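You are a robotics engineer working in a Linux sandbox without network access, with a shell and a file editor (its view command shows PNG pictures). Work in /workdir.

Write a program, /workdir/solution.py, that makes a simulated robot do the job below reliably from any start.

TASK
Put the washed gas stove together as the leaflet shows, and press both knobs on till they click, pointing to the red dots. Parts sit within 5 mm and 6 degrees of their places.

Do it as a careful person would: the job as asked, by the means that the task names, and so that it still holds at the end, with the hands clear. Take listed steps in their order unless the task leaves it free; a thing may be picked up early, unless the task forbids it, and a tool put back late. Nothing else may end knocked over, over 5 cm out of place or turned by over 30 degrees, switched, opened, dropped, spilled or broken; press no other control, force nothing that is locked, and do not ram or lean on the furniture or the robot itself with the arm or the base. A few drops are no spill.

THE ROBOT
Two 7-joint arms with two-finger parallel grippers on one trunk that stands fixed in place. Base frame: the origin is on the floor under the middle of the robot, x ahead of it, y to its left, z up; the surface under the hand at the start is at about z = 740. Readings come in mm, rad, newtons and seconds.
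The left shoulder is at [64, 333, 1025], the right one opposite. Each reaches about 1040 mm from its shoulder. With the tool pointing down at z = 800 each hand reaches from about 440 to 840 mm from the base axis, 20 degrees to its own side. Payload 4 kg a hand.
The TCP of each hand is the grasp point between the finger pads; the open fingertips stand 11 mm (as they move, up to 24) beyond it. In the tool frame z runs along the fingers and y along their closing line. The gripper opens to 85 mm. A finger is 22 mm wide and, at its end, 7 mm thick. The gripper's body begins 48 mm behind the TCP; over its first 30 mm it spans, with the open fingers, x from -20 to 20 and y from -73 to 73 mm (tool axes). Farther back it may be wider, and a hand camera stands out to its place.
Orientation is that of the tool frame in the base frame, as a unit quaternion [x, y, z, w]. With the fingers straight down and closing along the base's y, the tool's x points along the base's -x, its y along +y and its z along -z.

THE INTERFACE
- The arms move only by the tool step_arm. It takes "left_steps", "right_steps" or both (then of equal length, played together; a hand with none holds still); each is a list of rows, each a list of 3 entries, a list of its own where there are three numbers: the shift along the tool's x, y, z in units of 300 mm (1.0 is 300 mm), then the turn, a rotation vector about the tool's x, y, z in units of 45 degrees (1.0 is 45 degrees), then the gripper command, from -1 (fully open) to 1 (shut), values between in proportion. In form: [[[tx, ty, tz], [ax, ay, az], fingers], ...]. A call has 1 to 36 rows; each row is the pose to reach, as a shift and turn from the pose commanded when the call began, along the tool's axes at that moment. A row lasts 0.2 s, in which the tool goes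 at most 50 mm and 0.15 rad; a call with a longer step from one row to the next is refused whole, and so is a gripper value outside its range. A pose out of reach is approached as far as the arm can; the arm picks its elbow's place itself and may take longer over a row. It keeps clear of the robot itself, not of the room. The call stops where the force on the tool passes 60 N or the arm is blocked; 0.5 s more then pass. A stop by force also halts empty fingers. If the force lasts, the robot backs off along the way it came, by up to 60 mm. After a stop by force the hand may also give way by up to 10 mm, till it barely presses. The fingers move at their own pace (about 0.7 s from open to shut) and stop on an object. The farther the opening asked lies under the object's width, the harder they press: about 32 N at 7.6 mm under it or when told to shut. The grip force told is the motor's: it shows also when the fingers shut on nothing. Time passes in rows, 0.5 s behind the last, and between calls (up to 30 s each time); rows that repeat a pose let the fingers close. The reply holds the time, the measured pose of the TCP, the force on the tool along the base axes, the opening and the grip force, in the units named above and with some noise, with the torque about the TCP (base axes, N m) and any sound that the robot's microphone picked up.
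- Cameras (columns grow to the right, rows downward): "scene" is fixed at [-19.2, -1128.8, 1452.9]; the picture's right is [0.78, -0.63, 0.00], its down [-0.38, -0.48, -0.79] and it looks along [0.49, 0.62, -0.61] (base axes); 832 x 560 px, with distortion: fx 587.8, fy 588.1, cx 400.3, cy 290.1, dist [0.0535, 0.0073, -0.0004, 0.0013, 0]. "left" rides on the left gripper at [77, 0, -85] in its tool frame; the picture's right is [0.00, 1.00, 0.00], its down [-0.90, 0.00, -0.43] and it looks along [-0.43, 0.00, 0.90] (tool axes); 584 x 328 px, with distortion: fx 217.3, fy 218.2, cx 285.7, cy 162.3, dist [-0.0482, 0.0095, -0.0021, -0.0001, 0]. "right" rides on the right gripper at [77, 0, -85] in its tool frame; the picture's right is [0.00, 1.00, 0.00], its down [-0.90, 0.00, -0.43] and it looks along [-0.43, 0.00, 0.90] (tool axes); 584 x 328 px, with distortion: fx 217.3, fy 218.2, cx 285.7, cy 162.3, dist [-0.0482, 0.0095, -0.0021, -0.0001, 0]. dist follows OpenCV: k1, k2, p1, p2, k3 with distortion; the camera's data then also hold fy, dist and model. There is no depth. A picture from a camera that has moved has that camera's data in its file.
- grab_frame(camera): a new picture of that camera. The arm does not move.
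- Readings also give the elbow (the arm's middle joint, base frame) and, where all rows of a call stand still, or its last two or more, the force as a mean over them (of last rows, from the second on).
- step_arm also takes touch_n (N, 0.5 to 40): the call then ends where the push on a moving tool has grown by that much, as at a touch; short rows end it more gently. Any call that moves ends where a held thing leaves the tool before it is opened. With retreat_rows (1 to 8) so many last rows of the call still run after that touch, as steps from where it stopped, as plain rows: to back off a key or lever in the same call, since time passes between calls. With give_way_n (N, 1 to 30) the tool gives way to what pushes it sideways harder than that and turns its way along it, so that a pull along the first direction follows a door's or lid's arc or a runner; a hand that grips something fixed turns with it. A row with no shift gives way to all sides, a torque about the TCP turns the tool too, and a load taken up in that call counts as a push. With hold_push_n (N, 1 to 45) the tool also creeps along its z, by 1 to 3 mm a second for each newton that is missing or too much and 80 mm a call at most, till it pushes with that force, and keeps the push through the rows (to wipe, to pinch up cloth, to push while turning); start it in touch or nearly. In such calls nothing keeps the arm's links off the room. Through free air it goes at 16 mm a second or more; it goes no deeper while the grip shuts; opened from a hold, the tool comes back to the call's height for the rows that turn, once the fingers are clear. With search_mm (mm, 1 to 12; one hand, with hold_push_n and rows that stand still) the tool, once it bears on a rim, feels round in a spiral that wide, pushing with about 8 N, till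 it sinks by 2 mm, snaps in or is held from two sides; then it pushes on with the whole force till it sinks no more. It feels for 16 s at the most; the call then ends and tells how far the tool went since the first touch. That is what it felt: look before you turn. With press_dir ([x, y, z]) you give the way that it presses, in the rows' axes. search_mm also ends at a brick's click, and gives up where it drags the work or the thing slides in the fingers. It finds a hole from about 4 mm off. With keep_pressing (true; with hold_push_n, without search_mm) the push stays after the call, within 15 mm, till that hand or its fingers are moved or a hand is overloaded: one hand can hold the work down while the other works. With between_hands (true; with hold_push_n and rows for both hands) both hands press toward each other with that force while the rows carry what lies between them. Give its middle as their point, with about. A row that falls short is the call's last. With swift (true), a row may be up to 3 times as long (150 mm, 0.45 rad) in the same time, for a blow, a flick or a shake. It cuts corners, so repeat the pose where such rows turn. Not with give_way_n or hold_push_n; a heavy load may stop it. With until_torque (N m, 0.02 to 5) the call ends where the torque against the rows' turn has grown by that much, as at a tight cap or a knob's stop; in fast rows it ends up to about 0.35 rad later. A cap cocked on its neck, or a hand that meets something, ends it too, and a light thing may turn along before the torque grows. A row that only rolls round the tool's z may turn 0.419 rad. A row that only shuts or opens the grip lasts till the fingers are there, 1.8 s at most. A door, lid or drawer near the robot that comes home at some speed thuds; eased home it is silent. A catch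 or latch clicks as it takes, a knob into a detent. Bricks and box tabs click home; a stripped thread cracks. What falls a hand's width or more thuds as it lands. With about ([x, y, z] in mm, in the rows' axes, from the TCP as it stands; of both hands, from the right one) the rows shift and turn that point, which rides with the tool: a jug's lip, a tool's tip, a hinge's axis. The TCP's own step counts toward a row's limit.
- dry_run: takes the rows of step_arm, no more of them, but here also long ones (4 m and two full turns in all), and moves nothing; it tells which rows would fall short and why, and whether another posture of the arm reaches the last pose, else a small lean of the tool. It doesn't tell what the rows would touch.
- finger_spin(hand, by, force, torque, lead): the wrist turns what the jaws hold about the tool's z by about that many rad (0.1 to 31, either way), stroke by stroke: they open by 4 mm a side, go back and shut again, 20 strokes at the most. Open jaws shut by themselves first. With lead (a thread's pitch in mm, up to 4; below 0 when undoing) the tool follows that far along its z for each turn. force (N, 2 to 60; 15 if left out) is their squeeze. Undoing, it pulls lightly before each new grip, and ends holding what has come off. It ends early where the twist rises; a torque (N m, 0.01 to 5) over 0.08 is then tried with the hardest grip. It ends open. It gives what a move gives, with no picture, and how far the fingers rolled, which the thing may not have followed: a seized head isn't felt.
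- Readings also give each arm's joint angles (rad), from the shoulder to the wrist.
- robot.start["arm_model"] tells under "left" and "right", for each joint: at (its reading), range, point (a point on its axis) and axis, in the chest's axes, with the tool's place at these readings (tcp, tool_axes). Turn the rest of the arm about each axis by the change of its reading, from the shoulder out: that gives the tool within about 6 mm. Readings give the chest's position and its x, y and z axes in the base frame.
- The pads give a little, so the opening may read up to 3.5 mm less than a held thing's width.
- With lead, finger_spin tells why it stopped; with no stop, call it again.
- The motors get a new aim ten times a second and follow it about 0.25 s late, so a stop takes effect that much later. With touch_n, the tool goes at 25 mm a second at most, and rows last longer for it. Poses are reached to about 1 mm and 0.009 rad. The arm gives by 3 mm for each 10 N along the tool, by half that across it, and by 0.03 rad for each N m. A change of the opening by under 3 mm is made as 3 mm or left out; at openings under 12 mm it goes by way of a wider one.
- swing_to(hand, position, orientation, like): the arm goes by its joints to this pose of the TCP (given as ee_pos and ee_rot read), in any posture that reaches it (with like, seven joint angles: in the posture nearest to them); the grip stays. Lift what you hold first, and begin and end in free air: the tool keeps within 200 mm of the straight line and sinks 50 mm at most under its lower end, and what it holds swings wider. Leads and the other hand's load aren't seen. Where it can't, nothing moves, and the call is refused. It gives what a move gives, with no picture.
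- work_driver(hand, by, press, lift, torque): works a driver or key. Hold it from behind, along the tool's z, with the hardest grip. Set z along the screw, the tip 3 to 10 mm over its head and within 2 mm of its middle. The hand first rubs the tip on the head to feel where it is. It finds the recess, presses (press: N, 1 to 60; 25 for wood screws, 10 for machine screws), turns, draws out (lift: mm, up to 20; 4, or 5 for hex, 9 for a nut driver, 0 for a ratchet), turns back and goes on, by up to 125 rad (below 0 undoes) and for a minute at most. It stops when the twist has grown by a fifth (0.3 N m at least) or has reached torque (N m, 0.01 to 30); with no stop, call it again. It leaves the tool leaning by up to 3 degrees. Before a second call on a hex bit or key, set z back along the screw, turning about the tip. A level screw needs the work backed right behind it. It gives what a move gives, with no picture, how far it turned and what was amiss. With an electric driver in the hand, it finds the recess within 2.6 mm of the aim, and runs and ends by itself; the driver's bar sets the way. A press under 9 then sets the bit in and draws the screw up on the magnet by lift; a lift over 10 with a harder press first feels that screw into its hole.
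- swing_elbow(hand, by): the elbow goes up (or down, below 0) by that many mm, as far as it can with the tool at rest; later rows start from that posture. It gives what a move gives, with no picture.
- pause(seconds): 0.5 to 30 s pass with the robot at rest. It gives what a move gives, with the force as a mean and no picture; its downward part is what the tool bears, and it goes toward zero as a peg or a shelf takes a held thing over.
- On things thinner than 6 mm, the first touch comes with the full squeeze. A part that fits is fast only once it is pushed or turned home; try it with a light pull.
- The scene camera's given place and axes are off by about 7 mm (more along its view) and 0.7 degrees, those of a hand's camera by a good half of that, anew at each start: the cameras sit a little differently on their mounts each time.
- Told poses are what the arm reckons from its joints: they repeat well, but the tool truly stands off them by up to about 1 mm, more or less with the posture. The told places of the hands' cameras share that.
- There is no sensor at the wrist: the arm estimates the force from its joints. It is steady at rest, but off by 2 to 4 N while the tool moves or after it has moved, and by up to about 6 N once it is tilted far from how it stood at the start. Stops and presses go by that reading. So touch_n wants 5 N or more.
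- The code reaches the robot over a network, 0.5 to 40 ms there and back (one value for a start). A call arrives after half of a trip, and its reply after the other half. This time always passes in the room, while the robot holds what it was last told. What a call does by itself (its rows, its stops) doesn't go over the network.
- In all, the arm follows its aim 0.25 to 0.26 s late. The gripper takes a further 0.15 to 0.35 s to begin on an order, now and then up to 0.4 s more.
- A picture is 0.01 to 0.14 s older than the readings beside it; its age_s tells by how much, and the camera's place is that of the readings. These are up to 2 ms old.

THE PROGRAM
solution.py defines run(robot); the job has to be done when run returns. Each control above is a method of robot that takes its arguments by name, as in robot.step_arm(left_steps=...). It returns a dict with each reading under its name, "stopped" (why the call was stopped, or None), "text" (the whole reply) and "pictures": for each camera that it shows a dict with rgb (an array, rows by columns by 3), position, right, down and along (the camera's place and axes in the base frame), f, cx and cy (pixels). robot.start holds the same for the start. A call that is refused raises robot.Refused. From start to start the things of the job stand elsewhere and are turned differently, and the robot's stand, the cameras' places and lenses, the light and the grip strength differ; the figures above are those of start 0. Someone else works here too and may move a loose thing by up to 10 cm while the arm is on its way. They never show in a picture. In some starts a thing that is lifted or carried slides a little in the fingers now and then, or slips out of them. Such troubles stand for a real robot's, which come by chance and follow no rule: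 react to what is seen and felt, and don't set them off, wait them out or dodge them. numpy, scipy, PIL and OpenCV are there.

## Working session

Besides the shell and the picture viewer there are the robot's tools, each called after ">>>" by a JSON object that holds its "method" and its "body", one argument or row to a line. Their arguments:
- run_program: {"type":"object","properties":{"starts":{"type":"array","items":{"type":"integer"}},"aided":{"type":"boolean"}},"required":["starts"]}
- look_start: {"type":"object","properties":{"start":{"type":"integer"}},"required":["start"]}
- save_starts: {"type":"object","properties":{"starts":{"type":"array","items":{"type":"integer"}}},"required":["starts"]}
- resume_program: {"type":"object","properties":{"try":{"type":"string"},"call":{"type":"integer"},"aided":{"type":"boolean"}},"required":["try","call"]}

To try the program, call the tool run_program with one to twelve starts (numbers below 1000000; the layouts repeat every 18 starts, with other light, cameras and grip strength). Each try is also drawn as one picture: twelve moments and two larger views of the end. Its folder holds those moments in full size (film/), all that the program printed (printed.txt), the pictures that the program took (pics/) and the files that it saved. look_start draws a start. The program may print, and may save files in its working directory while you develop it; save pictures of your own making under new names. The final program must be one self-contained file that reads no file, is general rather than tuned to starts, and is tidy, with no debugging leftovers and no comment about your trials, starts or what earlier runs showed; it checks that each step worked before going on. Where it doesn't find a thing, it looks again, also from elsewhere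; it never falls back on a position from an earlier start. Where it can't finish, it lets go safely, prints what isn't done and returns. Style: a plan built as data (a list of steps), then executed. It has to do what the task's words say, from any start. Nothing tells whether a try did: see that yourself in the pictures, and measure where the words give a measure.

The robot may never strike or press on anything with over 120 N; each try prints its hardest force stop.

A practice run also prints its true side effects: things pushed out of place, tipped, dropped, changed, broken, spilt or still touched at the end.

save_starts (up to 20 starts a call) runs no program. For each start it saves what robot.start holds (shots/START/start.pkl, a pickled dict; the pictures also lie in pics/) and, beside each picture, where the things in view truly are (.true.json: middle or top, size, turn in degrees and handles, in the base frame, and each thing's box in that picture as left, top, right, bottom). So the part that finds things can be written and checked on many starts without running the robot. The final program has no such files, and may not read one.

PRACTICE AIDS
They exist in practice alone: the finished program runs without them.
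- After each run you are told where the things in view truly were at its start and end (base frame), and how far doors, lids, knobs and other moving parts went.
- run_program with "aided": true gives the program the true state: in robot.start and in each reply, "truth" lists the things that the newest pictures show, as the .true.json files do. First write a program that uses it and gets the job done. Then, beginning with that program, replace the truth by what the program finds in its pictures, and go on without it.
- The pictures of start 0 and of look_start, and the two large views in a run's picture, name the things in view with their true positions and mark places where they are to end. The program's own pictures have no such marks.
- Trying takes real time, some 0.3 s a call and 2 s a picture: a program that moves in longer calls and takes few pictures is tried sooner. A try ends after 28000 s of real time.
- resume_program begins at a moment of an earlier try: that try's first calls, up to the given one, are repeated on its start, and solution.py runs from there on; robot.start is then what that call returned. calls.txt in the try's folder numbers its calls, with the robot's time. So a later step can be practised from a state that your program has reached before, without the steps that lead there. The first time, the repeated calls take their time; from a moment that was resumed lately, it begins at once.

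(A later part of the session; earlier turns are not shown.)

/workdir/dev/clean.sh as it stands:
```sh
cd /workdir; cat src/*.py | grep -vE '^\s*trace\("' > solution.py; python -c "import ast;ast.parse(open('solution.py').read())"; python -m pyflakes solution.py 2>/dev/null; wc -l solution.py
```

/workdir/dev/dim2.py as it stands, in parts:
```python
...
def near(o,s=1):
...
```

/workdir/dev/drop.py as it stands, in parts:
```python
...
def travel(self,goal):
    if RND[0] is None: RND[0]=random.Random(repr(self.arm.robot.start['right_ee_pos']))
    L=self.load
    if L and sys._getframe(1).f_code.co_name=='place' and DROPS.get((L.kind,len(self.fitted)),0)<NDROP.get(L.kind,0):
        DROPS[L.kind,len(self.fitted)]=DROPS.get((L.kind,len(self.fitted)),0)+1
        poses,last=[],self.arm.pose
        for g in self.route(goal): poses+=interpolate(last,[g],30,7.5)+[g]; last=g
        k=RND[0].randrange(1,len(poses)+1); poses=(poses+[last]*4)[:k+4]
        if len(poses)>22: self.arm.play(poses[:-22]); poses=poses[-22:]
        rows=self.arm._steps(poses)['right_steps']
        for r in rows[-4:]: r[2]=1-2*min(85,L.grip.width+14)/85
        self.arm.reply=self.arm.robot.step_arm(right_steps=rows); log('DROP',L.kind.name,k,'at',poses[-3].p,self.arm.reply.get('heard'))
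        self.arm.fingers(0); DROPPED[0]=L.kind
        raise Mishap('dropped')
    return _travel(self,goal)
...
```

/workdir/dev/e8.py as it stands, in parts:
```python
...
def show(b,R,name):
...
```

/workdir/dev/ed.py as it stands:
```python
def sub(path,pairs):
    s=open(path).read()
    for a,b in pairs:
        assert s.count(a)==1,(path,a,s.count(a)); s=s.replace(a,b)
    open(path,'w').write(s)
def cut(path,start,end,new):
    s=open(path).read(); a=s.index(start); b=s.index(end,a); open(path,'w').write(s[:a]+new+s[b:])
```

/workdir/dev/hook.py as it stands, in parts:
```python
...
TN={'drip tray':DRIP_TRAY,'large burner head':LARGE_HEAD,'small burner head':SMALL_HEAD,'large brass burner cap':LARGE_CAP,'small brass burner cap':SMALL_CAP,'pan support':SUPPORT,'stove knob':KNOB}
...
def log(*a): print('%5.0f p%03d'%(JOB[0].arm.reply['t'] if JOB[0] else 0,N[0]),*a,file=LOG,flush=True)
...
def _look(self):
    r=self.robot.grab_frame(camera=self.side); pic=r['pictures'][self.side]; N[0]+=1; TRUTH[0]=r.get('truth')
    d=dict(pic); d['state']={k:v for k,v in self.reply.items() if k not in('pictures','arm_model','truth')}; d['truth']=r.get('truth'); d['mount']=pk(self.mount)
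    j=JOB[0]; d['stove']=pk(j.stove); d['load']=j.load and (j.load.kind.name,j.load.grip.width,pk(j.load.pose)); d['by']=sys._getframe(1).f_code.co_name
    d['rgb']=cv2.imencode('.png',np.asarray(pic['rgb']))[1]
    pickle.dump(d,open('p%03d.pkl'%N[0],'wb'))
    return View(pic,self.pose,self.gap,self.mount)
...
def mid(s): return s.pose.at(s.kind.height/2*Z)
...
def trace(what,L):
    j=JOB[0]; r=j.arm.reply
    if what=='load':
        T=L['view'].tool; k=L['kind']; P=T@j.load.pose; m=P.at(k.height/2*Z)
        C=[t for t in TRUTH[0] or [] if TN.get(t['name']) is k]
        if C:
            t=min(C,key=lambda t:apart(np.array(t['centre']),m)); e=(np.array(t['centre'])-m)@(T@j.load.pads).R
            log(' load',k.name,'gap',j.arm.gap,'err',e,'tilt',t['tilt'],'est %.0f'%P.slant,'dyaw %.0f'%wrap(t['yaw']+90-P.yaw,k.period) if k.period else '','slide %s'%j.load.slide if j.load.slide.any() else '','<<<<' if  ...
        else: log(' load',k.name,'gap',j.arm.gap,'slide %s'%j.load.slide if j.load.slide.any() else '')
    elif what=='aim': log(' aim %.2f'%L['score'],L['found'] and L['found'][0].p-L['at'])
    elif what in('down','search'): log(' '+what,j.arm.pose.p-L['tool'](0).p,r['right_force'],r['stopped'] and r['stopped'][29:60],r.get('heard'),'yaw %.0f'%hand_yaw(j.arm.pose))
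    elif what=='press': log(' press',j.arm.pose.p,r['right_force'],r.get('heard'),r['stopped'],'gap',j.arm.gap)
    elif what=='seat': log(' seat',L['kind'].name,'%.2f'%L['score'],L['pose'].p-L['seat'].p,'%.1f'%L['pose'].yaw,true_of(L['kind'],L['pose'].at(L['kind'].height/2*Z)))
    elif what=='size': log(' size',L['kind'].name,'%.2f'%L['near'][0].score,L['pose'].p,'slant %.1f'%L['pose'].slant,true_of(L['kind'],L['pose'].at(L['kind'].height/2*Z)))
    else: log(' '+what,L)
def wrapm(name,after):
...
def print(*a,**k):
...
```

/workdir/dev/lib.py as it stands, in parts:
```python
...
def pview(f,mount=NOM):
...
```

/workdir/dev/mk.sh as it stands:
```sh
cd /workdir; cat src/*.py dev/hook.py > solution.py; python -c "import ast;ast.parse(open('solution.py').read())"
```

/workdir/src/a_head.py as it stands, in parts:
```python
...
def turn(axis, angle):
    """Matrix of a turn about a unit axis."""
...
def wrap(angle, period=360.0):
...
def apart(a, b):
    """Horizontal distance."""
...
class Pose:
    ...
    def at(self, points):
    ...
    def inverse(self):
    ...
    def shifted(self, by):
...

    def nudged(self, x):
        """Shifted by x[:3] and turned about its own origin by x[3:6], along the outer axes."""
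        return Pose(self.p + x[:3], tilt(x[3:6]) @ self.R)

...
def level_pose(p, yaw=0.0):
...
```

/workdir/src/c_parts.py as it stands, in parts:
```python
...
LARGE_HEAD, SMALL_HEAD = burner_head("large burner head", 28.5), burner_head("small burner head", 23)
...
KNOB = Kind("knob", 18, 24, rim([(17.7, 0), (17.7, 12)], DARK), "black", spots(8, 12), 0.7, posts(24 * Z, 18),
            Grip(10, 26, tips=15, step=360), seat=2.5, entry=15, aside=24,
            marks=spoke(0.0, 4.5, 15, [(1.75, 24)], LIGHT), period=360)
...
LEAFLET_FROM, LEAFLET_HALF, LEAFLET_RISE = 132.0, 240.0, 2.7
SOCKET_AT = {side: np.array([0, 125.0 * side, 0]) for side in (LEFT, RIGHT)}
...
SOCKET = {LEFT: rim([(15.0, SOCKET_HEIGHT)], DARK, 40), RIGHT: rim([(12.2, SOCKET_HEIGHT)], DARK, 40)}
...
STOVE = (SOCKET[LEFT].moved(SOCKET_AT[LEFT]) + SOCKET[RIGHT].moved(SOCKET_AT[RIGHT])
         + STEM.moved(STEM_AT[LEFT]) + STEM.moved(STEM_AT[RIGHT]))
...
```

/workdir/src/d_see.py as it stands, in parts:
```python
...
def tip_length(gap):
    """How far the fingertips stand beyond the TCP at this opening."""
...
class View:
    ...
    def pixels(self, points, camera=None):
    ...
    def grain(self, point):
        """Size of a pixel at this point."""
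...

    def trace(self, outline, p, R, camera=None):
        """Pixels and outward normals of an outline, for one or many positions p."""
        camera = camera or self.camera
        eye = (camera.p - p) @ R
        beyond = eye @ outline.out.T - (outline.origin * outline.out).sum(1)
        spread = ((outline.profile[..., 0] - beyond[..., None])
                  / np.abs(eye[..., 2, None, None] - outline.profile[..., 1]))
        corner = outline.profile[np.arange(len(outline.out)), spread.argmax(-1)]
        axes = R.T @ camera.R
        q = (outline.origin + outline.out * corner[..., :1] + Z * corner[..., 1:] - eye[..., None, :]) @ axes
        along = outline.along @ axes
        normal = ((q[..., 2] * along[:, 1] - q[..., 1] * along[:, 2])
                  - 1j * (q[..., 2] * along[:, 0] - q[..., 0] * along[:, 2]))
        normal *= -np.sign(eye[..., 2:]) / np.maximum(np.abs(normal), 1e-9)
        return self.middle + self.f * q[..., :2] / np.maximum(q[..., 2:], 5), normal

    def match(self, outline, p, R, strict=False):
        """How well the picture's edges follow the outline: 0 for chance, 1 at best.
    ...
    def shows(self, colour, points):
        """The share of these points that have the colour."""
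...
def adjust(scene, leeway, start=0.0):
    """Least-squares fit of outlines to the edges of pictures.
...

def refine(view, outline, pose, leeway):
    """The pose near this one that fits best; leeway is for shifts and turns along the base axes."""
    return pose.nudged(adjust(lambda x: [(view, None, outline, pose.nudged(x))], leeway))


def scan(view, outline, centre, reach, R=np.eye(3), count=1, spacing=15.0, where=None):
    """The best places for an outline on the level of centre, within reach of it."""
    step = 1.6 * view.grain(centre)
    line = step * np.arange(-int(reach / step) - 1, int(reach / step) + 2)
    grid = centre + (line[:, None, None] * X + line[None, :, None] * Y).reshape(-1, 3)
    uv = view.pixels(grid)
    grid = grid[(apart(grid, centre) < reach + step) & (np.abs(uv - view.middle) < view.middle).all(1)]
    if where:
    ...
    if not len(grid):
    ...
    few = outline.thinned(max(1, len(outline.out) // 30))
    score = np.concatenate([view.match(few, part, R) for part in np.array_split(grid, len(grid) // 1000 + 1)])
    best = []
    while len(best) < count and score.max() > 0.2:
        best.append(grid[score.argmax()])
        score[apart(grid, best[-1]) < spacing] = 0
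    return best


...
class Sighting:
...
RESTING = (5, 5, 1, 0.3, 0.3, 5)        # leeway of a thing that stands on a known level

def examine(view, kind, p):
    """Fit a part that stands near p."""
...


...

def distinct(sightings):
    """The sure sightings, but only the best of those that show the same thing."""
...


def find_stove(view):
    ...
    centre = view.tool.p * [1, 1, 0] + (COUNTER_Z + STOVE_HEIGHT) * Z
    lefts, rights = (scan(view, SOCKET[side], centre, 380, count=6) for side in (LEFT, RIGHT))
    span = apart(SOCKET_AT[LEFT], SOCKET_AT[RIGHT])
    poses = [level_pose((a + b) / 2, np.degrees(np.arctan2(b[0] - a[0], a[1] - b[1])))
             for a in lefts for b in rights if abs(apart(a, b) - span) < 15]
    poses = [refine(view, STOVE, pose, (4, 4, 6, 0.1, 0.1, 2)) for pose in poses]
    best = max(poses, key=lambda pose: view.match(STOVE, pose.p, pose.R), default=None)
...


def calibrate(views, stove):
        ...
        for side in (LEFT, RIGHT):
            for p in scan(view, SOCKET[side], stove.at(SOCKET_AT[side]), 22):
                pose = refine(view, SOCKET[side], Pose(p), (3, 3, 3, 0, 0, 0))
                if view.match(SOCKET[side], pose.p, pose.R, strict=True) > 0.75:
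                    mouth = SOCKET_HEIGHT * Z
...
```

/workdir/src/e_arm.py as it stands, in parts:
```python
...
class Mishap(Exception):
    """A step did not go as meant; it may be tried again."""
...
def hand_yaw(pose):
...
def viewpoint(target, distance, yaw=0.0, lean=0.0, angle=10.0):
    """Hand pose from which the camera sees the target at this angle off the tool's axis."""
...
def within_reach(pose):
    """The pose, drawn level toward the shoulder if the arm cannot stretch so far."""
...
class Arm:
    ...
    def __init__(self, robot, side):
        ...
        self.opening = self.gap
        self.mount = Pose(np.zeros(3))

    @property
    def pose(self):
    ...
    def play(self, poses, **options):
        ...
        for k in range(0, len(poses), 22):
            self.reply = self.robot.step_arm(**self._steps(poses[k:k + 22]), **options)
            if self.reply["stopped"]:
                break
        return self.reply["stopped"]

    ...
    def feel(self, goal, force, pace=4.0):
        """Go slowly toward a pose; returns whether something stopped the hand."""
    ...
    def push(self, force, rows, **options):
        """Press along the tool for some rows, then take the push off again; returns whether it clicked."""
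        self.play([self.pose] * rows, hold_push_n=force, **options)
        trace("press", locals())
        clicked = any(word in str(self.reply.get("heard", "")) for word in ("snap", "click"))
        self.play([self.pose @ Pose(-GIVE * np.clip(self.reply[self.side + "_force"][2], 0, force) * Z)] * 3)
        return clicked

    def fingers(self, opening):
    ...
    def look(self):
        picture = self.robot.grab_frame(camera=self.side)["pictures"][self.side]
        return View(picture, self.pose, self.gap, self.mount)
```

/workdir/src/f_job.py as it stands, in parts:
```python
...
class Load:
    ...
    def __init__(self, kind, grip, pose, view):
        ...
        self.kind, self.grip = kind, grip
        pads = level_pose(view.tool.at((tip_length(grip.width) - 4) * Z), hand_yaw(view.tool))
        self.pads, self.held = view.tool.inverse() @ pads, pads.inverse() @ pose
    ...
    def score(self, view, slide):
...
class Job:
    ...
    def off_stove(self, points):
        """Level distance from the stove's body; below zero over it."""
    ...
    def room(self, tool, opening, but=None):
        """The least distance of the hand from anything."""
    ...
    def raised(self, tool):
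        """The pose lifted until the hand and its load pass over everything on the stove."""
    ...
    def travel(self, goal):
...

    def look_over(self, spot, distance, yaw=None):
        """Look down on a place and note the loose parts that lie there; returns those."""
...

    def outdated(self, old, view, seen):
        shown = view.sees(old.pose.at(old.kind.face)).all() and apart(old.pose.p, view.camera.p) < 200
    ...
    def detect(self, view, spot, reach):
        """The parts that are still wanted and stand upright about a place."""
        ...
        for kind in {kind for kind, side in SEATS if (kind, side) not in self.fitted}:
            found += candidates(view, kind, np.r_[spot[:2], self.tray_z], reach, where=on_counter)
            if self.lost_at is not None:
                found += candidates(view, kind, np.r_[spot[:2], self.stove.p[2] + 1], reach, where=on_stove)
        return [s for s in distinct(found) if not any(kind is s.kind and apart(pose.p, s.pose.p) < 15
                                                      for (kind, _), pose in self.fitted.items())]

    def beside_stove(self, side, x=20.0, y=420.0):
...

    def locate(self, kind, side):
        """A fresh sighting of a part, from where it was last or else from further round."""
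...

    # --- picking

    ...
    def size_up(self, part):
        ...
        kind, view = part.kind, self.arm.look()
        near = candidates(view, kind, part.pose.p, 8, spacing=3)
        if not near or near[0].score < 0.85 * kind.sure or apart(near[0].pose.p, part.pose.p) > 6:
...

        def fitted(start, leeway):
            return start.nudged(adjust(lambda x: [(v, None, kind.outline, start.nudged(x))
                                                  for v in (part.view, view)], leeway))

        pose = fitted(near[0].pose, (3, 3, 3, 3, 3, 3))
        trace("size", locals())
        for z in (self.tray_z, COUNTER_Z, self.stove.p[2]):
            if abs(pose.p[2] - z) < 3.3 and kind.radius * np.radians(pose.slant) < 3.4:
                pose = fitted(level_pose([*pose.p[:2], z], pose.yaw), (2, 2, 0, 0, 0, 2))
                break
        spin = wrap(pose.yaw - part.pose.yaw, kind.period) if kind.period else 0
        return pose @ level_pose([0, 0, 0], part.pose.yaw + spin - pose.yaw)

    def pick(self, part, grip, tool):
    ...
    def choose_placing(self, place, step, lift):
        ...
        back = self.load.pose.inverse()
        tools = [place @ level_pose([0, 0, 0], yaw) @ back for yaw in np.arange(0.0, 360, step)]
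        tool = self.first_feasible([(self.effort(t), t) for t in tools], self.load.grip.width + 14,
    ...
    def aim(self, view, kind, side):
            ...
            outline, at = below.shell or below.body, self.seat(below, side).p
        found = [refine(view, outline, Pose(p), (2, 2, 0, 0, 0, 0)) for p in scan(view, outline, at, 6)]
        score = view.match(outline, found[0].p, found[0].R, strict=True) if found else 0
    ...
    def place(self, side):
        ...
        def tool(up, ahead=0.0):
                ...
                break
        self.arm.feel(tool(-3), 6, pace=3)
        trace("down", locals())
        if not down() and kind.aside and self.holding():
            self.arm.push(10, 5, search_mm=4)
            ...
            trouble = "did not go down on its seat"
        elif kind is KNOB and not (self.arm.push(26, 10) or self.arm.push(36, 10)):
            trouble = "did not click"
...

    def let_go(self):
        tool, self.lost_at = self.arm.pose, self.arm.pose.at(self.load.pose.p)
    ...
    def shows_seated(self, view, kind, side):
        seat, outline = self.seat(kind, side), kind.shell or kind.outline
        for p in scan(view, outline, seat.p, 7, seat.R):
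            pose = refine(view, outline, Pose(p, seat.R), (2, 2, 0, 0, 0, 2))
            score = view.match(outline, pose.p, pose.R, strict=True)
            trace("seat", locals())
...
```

```bash
cd /workdir && sed -n '270,315p' runs/018_start35/calls.txt | sed 's/step_arm/S/;s/grab_frame/G/;s/dry_run/D/' | tr '\n' ';'; echo; echo; sed -n '285,335p' runs/018_start42/calls.txt | sed 's/step_arm/S/;s/grab_frame/G/;s/dry_run/D/' | tr '\n' ';'; echo; echo;  sed -n '288,308p' runs/019_start42/calls.txt | sed 's/step_arm/S/;s/grab_frame/G/;s/dry_run/D/' | tr '\n' ';'
```

```text
270 415.2 s S;271 417.2 s S;272 419.1 s S;273 421.8 s S;274 421.9 s G;275 422.6 s D;276 425.1 s S;277 425.2 s G;278 426.9 s S;279 429.6 s S;280 431.8 s S;281 431.8 s G;282 434.0 s S;283 434.0 s D;284 438.4 s S;285 438.4 s G;286 440.3 s S;287 440.3 s G;288 442.1 s S;289 442.1 s G;290 443.7 s S;291 451.3 s S;292 452.4 s S;293 454.9 s S;294 456.1 s S;295 458.6 s S;296 459.7 s S;297 461.4 s S;298 461.5 s D;299 466.4 s S;300 466.4 s G;301 469.2 s S;302 471.2 s S;303 473.1 s S;304 475.4 s S;305 475.4 s G;306 476.0 s D;307 478.3 s S;308 478.3 s G;309 480.1 s S;310 483.0 s S;311 485.2 s S;312 485.2 s G;313 487.4 s S;314 487.4 s D;315 491.8 s S;

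285 428.6 s D;286 433.1 s S;287 433.1 s G;288 435.9 s S;289 437.9 s S;290 439.8 s S;291 442.3 s S;292 442.3 s G;293 442.9 s D;294 445.1 s S;295 445.1 s G;296 446.7 s S;297 449.6 s S;298 451.7 s S;299 451.7 s G;300 453.9 s S;301 454.0 s D;302 458.6 s S;303 458.6 s G;304 460.4 s S;305 460.5 s G;306 462.1 s S;307 463.4 s S;308 463.5 s G;309 465.0 s S;310 467.5 s S;311 468.6 s S;312 471.1 s S;313 472.2 s S;314 474.8 s S;315 475.9 s S;316 477.6 s S;317 477.6 s D;318 482.7 s S;319 483.4 s S;320 483.4 s G;321 486.3 s S;322 488.4 s S;323 490.3 s S;324 492.7 s S;325 492.7 s G;326 493.2 s D;327 495.3 s S;328 495.3 s G;329 497.0 s S;330 499.9 s S;331 502.0 s S;332 502.0 s G;333 504.2 s S;334 504.2 s D;335 508.8 s S;

288 432.1 s G;289 434.3 s S;290 434.3 s D;291 438.6 s S;292 438.6 s G;293 440.5 s S;294 440.5 s G;295 442.2 s S;296 443.5 s S;297 444.8 s S;298 444.8 s G;299 446.5 s S;300 453.7 s S;301 454.8 s S;302 457.3 s S;303 458.4 s S;304 461.1 s S;305 463.1 s S;306 464.8 s S;307 464.8 s G;308 466.9 s S;
```

```bash
cd /workdir && cat > solution.py <<'E'
def run(robot):
    print({k: robot.start.get(k) for k in ("heard", "stopped", "right_ee_pos", "right_force")})
E
```

```text
(no output)
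```

>>> {"method": "resume_program", "body": {
  "try": "018_start42",
  "call": 310
}}

```text
start 42: the program ran to its end; ended at 468 s after 0 calls; force stops 0; side effects: stove knob0 is still touched; picture: runs/020_start42/film.png
truly, at the start (base frame, mm): gas stove middle [400.0, -351.0, 784.0], turned -90.0 degrees; drip tray middle [367.0, -686.0, 750.0], turned -52.0 degrees; large burner head middle [445.0, -841.0, 757.0], turned -52.0 degrees; large brass burner cap middle [337.0, -818.0, 754.0], turned -52.0 degrees; pan support middle [550.0, -722.0, 770.0], turned -52.0 degrees; drip tray middle [452.0, -19.0, 750.0], turned -38.0 degrees; small burner head middle [530.0, 136.0, 757.0], turned -38.0 degrees; small brass burner cap middle [421.0, 113.0, 754.0], turned -38.0 degrees; pan support middle [634.0, 17.0, 770.0], turned -38.0 degrees; stove knob middle [549.0, -858.0, 756.0], turned -72.0 degrees; stove knob middle [633.0, 153.0, 756.0], turned -108.0 degrees; light blue tray middle [544.0, 52.0, 745.0], turned -83.0 degrees; leaflet middle [678.0, -357.0, 873.0], turned -94.0 degrees
truly, at the end (base frame, mm): gas stove middle [400.0, -351.0, 784.0], turned -90.0 degrees; drip tray middle [425.0, -465.0, 821.0], turned -51.0 degrees; large burner head middle [425.0, -216.0, 830.0], turned -51.0 degrees; large brass burner cap middle [424.0, -217.0, 847.0], turned -52.0 degrees; pan support middle [426.0, -465.0, 841.0], turned -45.0 degrees; drip tray middle [424.0, -216.0, 821.0], turned -39.0 degrees; small burner head middle [425.0, -466.0, 830.0], turned -38.0 degrees; small brass burner cap middle [425.0, -466.0, 847.0], turned -38.0 degrees; pan support middle [423.0, -216.0, 841.0], turned -45.0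 degrees; stove knob middle [302.0, -386.0, 829.0], turned -90.0 degrees; stove knob middle [302.0, -296.0, 829.0], turned -90.0 degrees; blue glass cloth middle [331.0, 327.0, 760.0], its own corners [[372.0, 265.0, 753.0], [301.0, 303.0, 741.0], [293.0, 368.0, 741.0], [387.0, 340.0, 757.0]], 21% lying open; leaflet middle [678.0, -357.0, 873.0], turned -94.0 degrees; red dishcloth middle [479.0, 338.0, 757.0], its own corners [[489.0, 346.0, 741.0], [453.0, 308.0, 741.0], [463.0, 406.0, 755.0], [538.0, 378.0, 741.0]], 21% lying open; blue tray middle [460.0, -757.0, 745.0], turned -97.0 degrees
{'heard': 'snap', 'stopped': 'stopped in row 5 (right hand): it sank and bears again, or is held from two sides; the commanded pose is now the measured one', 'right_ee_pos': [301.4, -387.2, 857.5], 'right_force': [-1.0, 0.6, 0.6]}
```

```bash
cd /workdir && sh dev/clean.sh
```

```text
1142 solution.py
```

```bash
cd /workdir && cp -r src /tmp/src_v1 && cp solution.py dev/solution_v1.py && python - <<'E'
exec(open('dev/ed.py').read())
# --- clicks are counted over all calls
sub('src/e_arm.py',[
("""        self.mount = Pose(np.zeros(3))
""","""        self.mount = Pose(np.zeros(3))
        self.clicks = 0
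"""),
("""            if self.reply["stopped"]:
                break
""","""            self.clicks += any(word in str(self.reply.get("heard")) for word in ("snap", "click"))
            if self.reply["stopped"]:
                break
"""),
("then take the push off again; returns whether it clicked.","then take the push off again."),
("""        clicked = any(word in str(self.reply.get("heard", "")) for word in ("snap", "click"))
""",""),
("""        return clicked
""",""),
])
sub('src/f_job.py',[
("""        self.arm.feel(tool(-3), 6, pace=3)
        trace("down", locals())
""","""        clicks = self.arm.clicks
        self.arm.feel(tool(-3), 6, pace=3)
        trace("down", locals())
"""),
("""kind is KNOB and not (self.arm.push(26, 10) or self.arm.push(36, 10)):""","""kind is KNOB and not self.press_home(clicks):"""),
("""    def let_go(self):""",'''    def press_home(self, clicks):
        """Press the load on firmly; returns whether it has clicked since the arm had counted so many clicks."""
        for force in (26, 36):
            self.arm.push(force, 10)
            if self.arm.clicks > clicks:
                return True
        return False

    def let_go(self):'''),
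])
# --- poses with any attitude
sub('src/a_head.py',[
("""    def nudged(self, x):""","""    def spun(self, angle):
        \"\"\"Turned about its own z.\"\"\"
        return Pose(self.p, self.R @ turn(Z, angle))

    def nudged(self, x):"""),
])
sub('src/d_see.py',[
('''def refine(view, outline, pose, leeway):
    """The pose near this one that fits best; leeway is for shifts and turns along the base axes."""
    return pose.nudged(adjust(lambda x: [(view, None, outline, pose.nudged(x))], leeway))
''','''def refine(views, outline, pose, leeway):
    """The pose near this one that fits best; leeway is for shifts and turns along the base axes."""
    return pose.nudged(adjust(lambda x: [(view, None, outline, pose.nudged(x)) for view in views], leeway))
'''),
('''def scan(view, outline, centre, reach, R=np.eye(3), count=1, spacing=15.0, where=None):
    """The best places for an outline on the level of centre, within reach of it."""
    step = 1.6 * view.grain(centre)
''','''def scan(view, outline, about, reach, count=1, spacing=15.0, where=None):
    """The best poses for an outline among those shifted level from about, within reach."""
    centre, step = about.p, 1.6 * view.grain(about.p)
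'''),
("view.match(few, part, R) for","view.match(few, part, about.R) for"),
('''        best.append(grid[score.argmax()])
        score[apart(grid, best[-1]) < spacing] = 0
''','''        best.append(Pose(grid[score.argmax()], about.R))
        score[apart(grid, best[-1].p) < spacing] = 0
'''),
("scan(view, SOCKET[side], centre, 380, count=6) for side","scan(view, SOCKET[side], Pose(centre), 380, count=6) for side"),
('''    poses = [level_pose((a + b) / 2, np.degrees(np.arctan2(b[0] - a[0], a[1] - b[1])))
             for a in lefts for b in rights if abs(apart(a, b) - span) < 15]
    poses = [refine(view, STOVE,''','''    pairs = [(a.p, b.p) for a in lefts for b in rights if abs(apart(a.p, b.p) - span) < 15]
    poses = [level_pose((a + b) / 2, np.degrees(np.arctan2(b[0] - a[0], a[1] - b[1]))) for a, b in pairs]
    poses = [refine([view], STOVE,'''),
('''            for p in scan(view, SOCKET[side], stove.at(SOCKET_AT[side]), 22):
                pose = refine(view, SOCKET[side], Pose(p), (3, 3, 3, 0, 0, 0))
''','''            for pose in scan(view, SOCKET[side], Pose(stove.at(SOCKET_AT[side])), 22):
                pose = refine([view], SOCKET[side], pose, (3, 3, 3, 0, 0, 0))
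'''),
('''    def trace(self, outline, p, R, camera=None):''','''    def obliquity(self, pose):
        """The angle between a part's axis and the line from it to the camera."""
        eye = pose.inverse().at(self.camera.p)
        return np.degrees(np.arccos(eye[2] / np.linalg.norm(eye)))

    def trace(self, outline, p, R, camera=None):'''),
])
cut('src/d_see.py','def examine(','def distinct(','''def examine(view, kind, pose):
    """Fit a part that has about this pose, but for its yaw."""
    pose = refine([view], kind.body, pose, RESTING)
    if kind.marks:
        poses = [pose.spun(yaw) for yaw in np.arange(0, kind.period, 4.0)]
        pose = refine([view], kind.outline, max(poses, key=lambda q: view.match(kind.marks, q.p, q.R)), RESTING)
    return Sighting(kind, pose, view)


def seeds(view, kind, about, reach, spacing=15.0, where=None):
    """Rough poses of a part, shifted level from about, at which its colour and its edges show."""
    def likely(grid):
        coloured = view.shows(kind.colour, grid[:, None] + kind.face[::3] @ about.R.T) > 0.5
        return coloured & where(grid) if where else coloured

    return scan(view, kind.body, about, reach, 3, spacing, likely)


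def candidates(view, kind, about, reach, spacing=15.0, where=None):
    """Fits of a part that is shifted level from about, the best first."""
    found = [examine(view, kind, pose) for pose in seeds(view, kind, about, reach, spacing, where)]
    return sorted(found, key=lambda s: -s.score)


def attitudes(step):
    """Turns that tip a part's axis every way, as far as onto its side."""
    return [turn(Z, way) @ turn(Y, slant) for slant in np.arange(0, 90, step)
            for way in np.linspace(0, 360, int(360 * np.sin(np.radians(slant)) / step) + 1, endpoint=False)]


def find_askew(views, kind, spots, reach):
    """Sightings of a part that leans or lies on its side about these spots, each borne out by a second view."""
    found = []
    for view in views:
        abouts = [Pose(spot + kind.radius * np.hypot(*R[:2, 2]) * Z, R) for spot in spots for R in attitudes(14)]
        poses = [pose for about in abouts if view.obliquity(about) < 60 for pose in seeds(view, kind, about, reach)]
        poses.sort(key=lambda pose: -view.match(kind.body, pose.p, pose.R))
        for _ in range(3):
            if poses:
                found += triangulate(views, kind, view, poses[0])
                pixel = view.pixels(poses[0].p)
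                poses = [pose for pose in poses if np.linalg.norm(view.pixels(pose.p) - pixel) > 10]
    return found


def triangulate(views, kind, first, pose):
    """Shift a rough pose along the line of sight until other views agree; returns one sighting or none."""
    pose = refine([first], kind.body, pose, (5, 5, 5, 8, 8, 8))
    views = [view for view in views if view.obliquity(pose) < 80]
    if len(views) < 2:
        return []
    line = pose.p + np.linspace(-0.2, 0.2, 80)[:, None] * (pose.p - first.camera.p)
    pose = Pose(line[sum(view.match(kind.body, line, pose.R) for view in views).argmax()], pose.R)
    pose = refine(views, kind.body, pose, (5, 5, 5, 8, 8, 8))
    pose = refine(views, kind.outline, examine(first, kind, pose).pose, (3, 3, 3, 4, 4, 4))
    second, best = sorted((Sighting(kind, pose, view) for view in views), key=lambda s: s.score)[-2:]
    trace("askew", locals())
    return [best] if best.sure and second.score > 0.7 * kind.sure else []


''')
sub('src/f_job.py',[
("pads = level_pose(view.tool.at((tip_length(grip.width) - 4) * Z), hand_yaw(view.tool))",
 "pads = Pose(view.tool.at((tip_length(grip.width) - 4) * Z), pose.R).spun(hand_yaw(pose.inverse() @ view.tool))"),
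("candidates(view, kind, np.r_[spot[:2], self.tray_z], reach","candidates(view, kind, Pose(np.r_[spot[:2], self.tray_z]), reach"),
("candidates(view, kind, np.r_[spot[:2], self.stove.p[2] + 1], reach","candidates(view, kind, Pose(np.r_[spot[:2], self.stove.p[2]]), reach"),
("near = candidates(view, kind, part.pose.p, 8, spacing=3)","near = candidates(view, kind, part.pose, 8, spacing=3)"),
('''
        def fitted(start, leeway):
            return start.nudged(adjust(lambda x: [(v, None, kind.outline, start.nudged(x))
                                                  for v in (part.view, view)], leeway))

        pose = fitted(near[0].pose, (3, 3, 3, 3, 3, 3))
''','''        pose = refine([part.view, view], kind.outline, near[0].pose, (3, 3, 3, 3, 3, 3))
'''),
("pose = fitted(level_pose([*pose.p[:2], z], pose.yaw), (2, 2, 0, 0, 0, 2))","pose = refine([part.view, view], kind.outline, level_pose([*pose.p[:2], z], pose.yaw), (2, 2, 0, 0, 0, 2))"),
('''        spin = wrap(pose.yaw - part.pose.yaw, kind.period) if kind.period else 0
        return pose @ level_pose([0, 0, 0], part.pose.yaw + spin - pose.yaw)
''','''        spin = (part.pose.inverse() @ pose).yaw
        return pose.spun((wrap(spin, kind.period) if kind.period else 0) - spin)
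'''),
("tools = [place @ level_pose([0, 0, 0], yaw) @ back for","tools = [place.spun(yaw) @ back for"),
("found = [refine(view, outline, Pose(p), (2, 2, 0, 0, 0, 0)) for p in scan(view, outline, at, 6)]",
 "found = [refine([view], outline, pose, (2, 2, 0, 0, 0, 0)) for pose in scan(view, outline, Pose(at), 6)]"),
('''        for p in scan(view, outline, seat.p, 7, seat.R):
            pose = refine(view, outline, Pose(p, seat.R), (2, 2, 0, 0, 0, 2))
''','''        for pose in scan(view, outline, seat, 7):
            pose = refine([view], outline, pose, (2, 2, 0, 0, 0, 2))
'''),
])
cut('src/f_job.py','    def look_over(','    def outdated(','''    def look_at(self, spot, distance, yaw, leans=(-10, 0, 10, 20)):
        """A view of a place, with the first of these leans at which the arm gets about there."""
        self.arm.opening = 85
        for lean in leans:
            goal = viewpoint(spot, distance, yaw, lean, 20)
            if apart(within_reach(goal).p, goal.p) < 25:
                break
        goal = self.raised(goal)
        while self.room(goal, 85) < 20:
            goal = within_reach(goal.shifted(-15 * self.stove.R[:, 0] + 5 * Z))
        self.travel(goal)
        return self.arm.look()

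    def look_over(self, spot, distance, yaw=None):
        """Look down on a place and note the loose parts that stand there; returns those."""
        if yaw is None:
            yaw = 45 if self.stove.inverse().at(spot)[1] > -LEAFLET_HALF else 20
        view = self.look_at(spot, distance, yaw)
        seen = self.detect(view, spot, distance)
        self.loose = seen + [s for s in self.loose if not self.outdated(s, view, seen)]
        return seen

    def look_round(self, spot, kind):
        """Look at a place from all sides for a part that leans or lies on its side; returns what is found."""
        views = [self.look_at(spot, 240, yaw, (12, 0, -12)) for yaw in (240, 160, 80, 0)]
        levels = [z for z, near in ((self.tray_z, self.off_stove(spot) > -100),
                                    (self.stove.p[2] + 8, self.off_stove(spot) < 100)) if near]
        found = self.unfitted(distinct(find_askew(views, kind, [np.r_[spot[:2], z] for z in levels], 130)))
        trace("round", locals())
        self.loose = found + [s for s in self.loose if all(apart(s.pose.p, f.pose.p) > kind.radius / 2 for f in found)]
        return found

    def unfitted(self, sightings):
        return [s for s in sightings if not any(kind is s.kind and apart(pose.p, s.pose.p) < 15
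                                                for (kind, _), pose in self.fitted.items())]

''')
sub('src/f_job.py',[
('''        return [s for s in distinct(found) if not any(kind is s.kind and apart(pose.p, s.pose.p) < 15
                                                      for (kind, _), pose in self.fitted.items())]
''','''        return self.unfitted(distinct(found))
''')])
cut('src/f_job.py','    def locate(','    # --- picking','''    def searches(self, kind, side):
        """Ever wider searches for a part, each as the spot looked at and the sightings made."""
        seat = self.seat(kind, side).p
        known = sorted((s.pose.p for s in self.loose if s.kind is kind), key=lambda p: apart(p, seat))
        for spot in [self.lost_at] if self.lost_at is not None else known[:1]:
            yield spot, self.look_over(spot, 250)
            yield spot, self.look_round(spot, kind)
        for x, y in ((20, 420), (20, 600), (20, 260)):
            for spot in (self.beside_stove(side, x, y), self.beside_stove(-side, x, y)):
                yield spot, self.look_over(spot, 340, 90)
        yield seat, self.look_over(self.stove.p, 280, 0)

    def locate(self, kind, side):
        """A fresh sighting of a part."""
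        for spot, seen in self.searches(kind, side):
            seen = [s for s in seen if s.kind is kind]
            if seen:
                return min(seen, key=lambda s: apart(s.pose.p, spot))
        raise Mishap(f"the {kind.name} is not to be seen")

''')
sub('dev/hook.py',[("    else: log(' '+what,L)","""    elif what=='askew': pass
    elif what=='round':
        T=[(t['centre'],t['tilt']) for t in TRUTH[0] or [] if TN.get(t['name']) is L['kind']]
        log('round',L['kind'].name,L['spot'],[('%.2f'%s.score,mid(s),round(s.pose.slant)) for s in L['found']],T)
    else: log(' '+what,L)"""),
("d['by']=sys._getframe(1).f_code.co_name","d['by']=[sys._getframe(k).f_code.co_name for k in (1,2,3)]")])
E
grep -n "refine(\|scan(" dev/ev*.py dev/ov.py dev/inh.py; python --version
```

```text
dev/ev3.py:11:        o=bore([(r,12.7)],LIGHT,75); ps=scan(v,o,seat.p,6)
dev/ev3.py:12:        P=refine(v,o,Pose(ps[0]),(2,2,0,0,0,0)) if ps else seat
dev/ov.py:15:        P=true_poses(v,kind)[0]; P=refine(v,kind.outline,P,(1,1,0,0,0,1))
Python 3.13.15
```

```bash
cd /workdir && sed -i 's/min(85,L.grip.width+14)/min(85,L.grip.width+10)/; s/^NDROP=.*/NDROP={k:1 for k in KINDS}; NDROP[DRIP_TRAY]=0; TRIES=3/' dev/drop.py && sed -i 's/P=refine(v,/P=refine([v],/' dev/ov.py && sh dev/mk.sh && cat dev/drop.py >> solution.py && python -c "
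import numpy as np
exec(open('dev/lib.py').read())
print(len(attitudes(14)))
v=pview('runs/015_start16/p090.pkl'); t=time.time()
print(find_askew([v,v],SMALL_HEAD,[np.array([570,-70,744.])],130),time.time()-t)
" 2>&1 | cut -c1-400
```

```text
112
[Sighting(kind=Kind(name='small burner head', radius=23, height=26, body=<__main__.Outline object at 0x7f78a3fa5350>, colour='grey', face=array([[  9.2 ,   0.  ,  25.  ],
       [  8.4 ,   3.74,  25.  ],
       [  6.16,   6.84,  25.  ],
       [  2.84,   8.75,  25.  ],
       [ -0.96,   9.15,  25.  ],
       [ -4.6 ,   7.97,  25.  ],
       [ -7.44,   5.41,  25.  ],
       [ -9.  ,   1.91,  25.  ],
       [ -9.  ,  -1.91,  25.  ],
       [ -7.44,  -5.41,  25.  ],
       [ -4.6 ,  -7.97,  25.  ],
       [ -0.96,  -9.15,  25.  ],
       [  2.84,  -8.75,  25.  ],
       [  6.16,  -6.84,  25.  ],
       [  8.4 ,  -3.74,  25.  ],
       [ 20.5 ,   0.  ,  25.  ],
       [ 18.73,   8.34,  25.  ],
       [ 13.72,  15.23,  25.  ],
       [  6.33,  19.5 ,  25.  ],
       [ -2.14,  20.39,  25.  ],
       [-10.25,  17.75,  25.  ],
       [-16.58,  12.05,  25.  ],
       [-20.05,   4.26,  25.  ],
       [-20.05,  -4.26,  25.  ],
       [-16.58, -12.05,  25.  ],
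       [-10.25, -17.75,  25.  ],
       [ -2.14, -20.39,  25.  ],
       [  6.33, -19.5 ,  25.  ],
       [ 13.72, -15.23,  25.  ],
       [ 18.73,  -8.34,  25.  ]]), sure=0.5, bulk=array([[ 0.,  0., 26., 23.]]), grip=Grip(width=46, opening=66, tips=13, beside=0.0, ahead=0.0, step=15.0, lean=40, play=(0.6, 0.3, 5, 0.2, 1, 0.3)), seat=2.5, entry=11.5, aside=48, marks=None, period=0.0, shell=None), pose=Pose(p=array([598.2 , -76.96, 770.86]), R=array([[-0.3 ,  0.7 , -0.65],
       [-0.59, -0.67, -0.45],
       [-0.74,  0.25,  0.62]])), view=<__main__.View object at 0x7f78be936a50>), Sighting(kind=Kind(name='small burner head', radius=23, height=26, body=<__main__.Outline object at 0x7f78a3fa5350>, colour='grey', face=array([[  9.2 ,   0.  ,  25.  ],
       [  8.4 ,   3.74,  25.  ],
       [  6.16,   6.84,  25.  ],
       [  2.84,   8.75,  25.  ],
       [ -0.96,   9.15,  25.  ],
       [ -4.6 ,   7.97,  25.  ],
       [ -7.44,   5.41,  25.  ],
       [ -9.  ,   1.91,  25.  ],
       [ -9.  ,  -1.91,  25.  ],
       [ -7.44,  -5.41,  25.  ],
       [ -4.6 ,  -7.97,  25.  ],
       [ -0.96,  -9.15,  25.  ],
       [  2.84,  -8.75,  25.  ],
       [  6.16,  -6.84,  25.  ],
       [  8.4 ,  -3.74,  25.  ],
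       [ 20.5 ,   0.  ,  25.  ],
       [ 18.73,   8.34,  25.  ],
       [ 13.72,  15.23,  25.  ],
       [  6.33,  19.5 ,  25.  ],
       [ -2.14,  20.39,  25.  ],
       [-10.25,  17.75,  25.  ],
       [-16.58,  12.05,  25.  ],
       [-20.05,   4.26,  25.  ],
       [-20.05,  -4.26,  25.  ],
       [-16.58, -12.05,  25.  ],
       [-10.25, -17.75,  25.  ],
       [ -2.14, -20.39,  25.  ],
       [  6.33, -19.5 ,  25.  ],
       [ 13.72, -15.23,  25.  ],
       [ 18.73,  -8.34,  25.  ]]), sure=0.5, bulk=array([[ 0.,  0., 26., 23.]]), grip=Grip(width=46, opening=66, tips=13, beside=0.0, ahead=0.0, step=15.0, lean=40, play=(0.6, 0.3, 5, 0.2, 1, 0.3)), seat=2.5, entry=11.5, aside=48, marks=None, period=0.0, shell=None), pose=Pose(p=array([598.2 , -76.96, 770.86]), R=array([[-0.3 ,  0.7 , -0.65],
       [-0.59, -0.67, -0.45],
       [-0.74,  0.25,  0.62]])), view=<__main__.View object at 0x7f78be936a50>)] 5.542569160461426
```

>>> {"method": "run_program", "body": {
  "starts": [1,5],
  "aided": true
}}

```text
start 1: the program ran to its end; ended at 867 s after 487 calls; force stops 0; side effects: none; picture: runs/021_start1/film.png
truly, at the start (base frame, mm): gas stove middle [450.0, -351.0, 784.0], turned -90.0 degrees; drip tray middle [420.0, -683.0, 750.0], turned -58.0 degrees; large burner head middle [480.0, -846.0, 757.0], turned -58.0 degrees; large brass burner cap middle [375.0, -811.0, 754.0], turned -58.0 degrees; pan support middle [597.0, -739.0, 770.0], turned -58.0 degrees; drip tray middle [396.0, -7.0, 750.0], turned -41.0 degrees; small burner head middle [482.0, 144.0, 757.0], turned -41.0 degrees; small brass burner cap middle [373.0, 127.0, 754.0], turned -41.0 degrees; pan support middle [580.0, 19.0, 770.0], turned -41.0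 degrees; stove knob middle [581.0, -874.0, 756.0], turned -78.0 degrees; stove knob middle [587.0, 155.0, 756.0], turned -111.0 degrees; light blue tray middle [493.0, 59.0, 745.0], turned -86.0 degrees; leaflet middle [710.0, -332.0, 873.0], turned -89.0 degrees
truly, at the end (base frame, mm): gas stove middle [450.0, -351.0, 784.0], turned -90.0 degrees; drip tray middle [474.0, -468.0, 821.0], turned -61.0 degrees; large burner head middle [474.0, -216.0, 830.0], turned -47.0 degrees; large brass burner cap middle [473.0, -216.0, 847.0], turned -84.0 degrees; pan support middle [476.0, -467.0, 841.0], turned -45.0 degrees; drip tray middle [475.0, -216.0, 821.0], turned -41.0 degrees; small burner head middle [475.0, -465.0, 830.0], turned -50.0 degrees; small brass burner cap middle [475.0, -465.0, 847.0], turned -27.0 degrees; pan support middle [476.0, -216.0, 841.0], turned -45.0 degrees; stove knob middle [352.0, -386.0, 829.0], turned -90.0 degrees; stove knob middle [352.0, -296.0, 829.0], turned -90.0 degrees; blue glass cloth middle [381.0, 327.0, 760.0], its own corners [[422.0, 265.0, 753.0], [351.0, 303.0, 741.0], [343.0, 368.0, 741.0], [437.0, 340.0, 757.0]], 21% lying open; leaflet middle [710.0, -332.0, 873.0], turned -89.0 degrees; red dishcloth middle [529.0, 338.0, 757.0], its own corners [[539.0, 346.0, 741.0], [503.0, 308.0, 741.0], [513.0, 406.0, 755.0], [588.0, 378.0, 741.0]], 21% lying open; blue tray middle [504.0, -764.0, 745.0], turned -103.0 degrees
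fit the drip tray on the left: the arm was stopped: stopped in row 5 (right hand): the held thing left the tool; the commanded pose is now the measured one
fit the large burner head on the left: dropped
fit the small burner head on the right: dropped
fit the small burner head on the right: the small burner head is no longer where it was
fit the large burner cap on the left: dropped
fit the small burner cap on the right: dropped
fit the pan support on the left: dropped
fit the pan support on the left: the arm was stopped: stopped in row 6 (right hand): the held thing left the tool; the commanded pose is now the measured one
fit the pan support on the right: dropped
fit the pan support on the right: the fingers missed the pan support
fit the knob on the left: dropped
fit the knob on the right: dropped

start 5: the program ran to its end; ended at 893 s after 484 calls; force stops 0; side effects: none; picture: runs/021_start5/film.png
truly, at the start (base frame, mm): gas stove middle [450.0, -350.0, 784.0], turned -90.0 degrees; drip tray middle [408.0, -678.0, 750.0], turned -49.0 degrees; large burner head middle [493.0, -829.0, 757.0], turned -49.0 degrees; large brass burner cap middle [384.0, -812.0, 754.0], turned -49.0 degrees; pan support middle [591.0, -705.0, 770.0], turned -49.0 degrees; drip tray middle [495.0, -24.0, 750.0], turned -41.0 degrees; small burner head middle [579.0, 127.0, 757.0], turned -41.0 degrees; small brass burner cap middle [470.0, 109.0, 754.0], turned -41.0 degrees; pan support middle [678.0, 4.0, 770.0], turned -41.0 degrees; stove knob middle [598.0, -840.0, 756.0], turned -69.0 degrees; stove knob middle [683.0, 140.0, 756.0], turned -111.0 degrees; blue tray middle [504.0, -744.0, 745.0], turned -94.0 degrees; leaflet middle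 [747.0, -360.0, 873.0], turned -89.0 degrees; light blue tray middle [590.0, 43.0, 745.0], turned -86.0 degrees
truly, at the end (base frame, mm): gas stove middle [450.0, -350.0, 784.0], turned -90.0 degrees; drip tray middle [475.0, -463.0, 821.0], turned -41.0 degrees; large burner head middle [474.0, -216.0, 830.0], turned -31.0 degrees; large brass burner cap middle [474.0, -216.0, 847.0], turned -26.0 degrees; pan support middle [475.0, -465.0, 841.0], turned -45.0 degrees; drip tray middle [474.0, -216.0, 821.0], turned -41.0 degrees; small burner head middle [475.0, -467.0, 830.0], turned 7.0 degrees; small brass burner cap middle [489.0, -425.0, 832.0], turned -30.0 degrees; pan support middle [475.0, -216.0, 841.0], turned -45.0 degrees; stove knob middle [352.0, -296.0, 829.0], turned -90.0 degrees; stove knob middle [352.0, -386.0, 829.0], turned -90.0 degrees; blue glass cloth middle [381.0, 327.0, 760.0], its own corners [[422.0, 266.0, 753.0], [350.0, 303.0, 741.0], [343.0, 368.0, 741.0], [437.0, 340.0, 757.0]], 21% lying open; red dishcloth middle [529.0, 338.0, 757.0], its own corners [[539.0, 346.0, 741.0], [503.0, 308.0, 741.0], [513.0, 406.0, 755.0], [588.0, 378.0, 741.0]], 21% lying open; leaflet middle [747.0, -360.0, 873.0], turned -89.0 degrees; blue tray middle [504.0, -744.0, 745.0], turned -94.0 degrees
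fit the large burner head on the left: dropped
fit the small burner head on the right: dropped
fit the large burner cap on the left: dropped
fit the small burner cap on the right: dropped
fit the small burner cap on the right: the small burner cap is no longer where it was
fit the small burner cap on the right: the small burner cap is no longer where it was
SKIPPED fit the small burner cap on the right
fit the pan support on the left: dropped
fit the pan support on the right: dropped
fit the pan support on the right: the pan support is not to be seen
fit the knob on the left: dropped
fit the knob on the right: dropped
```

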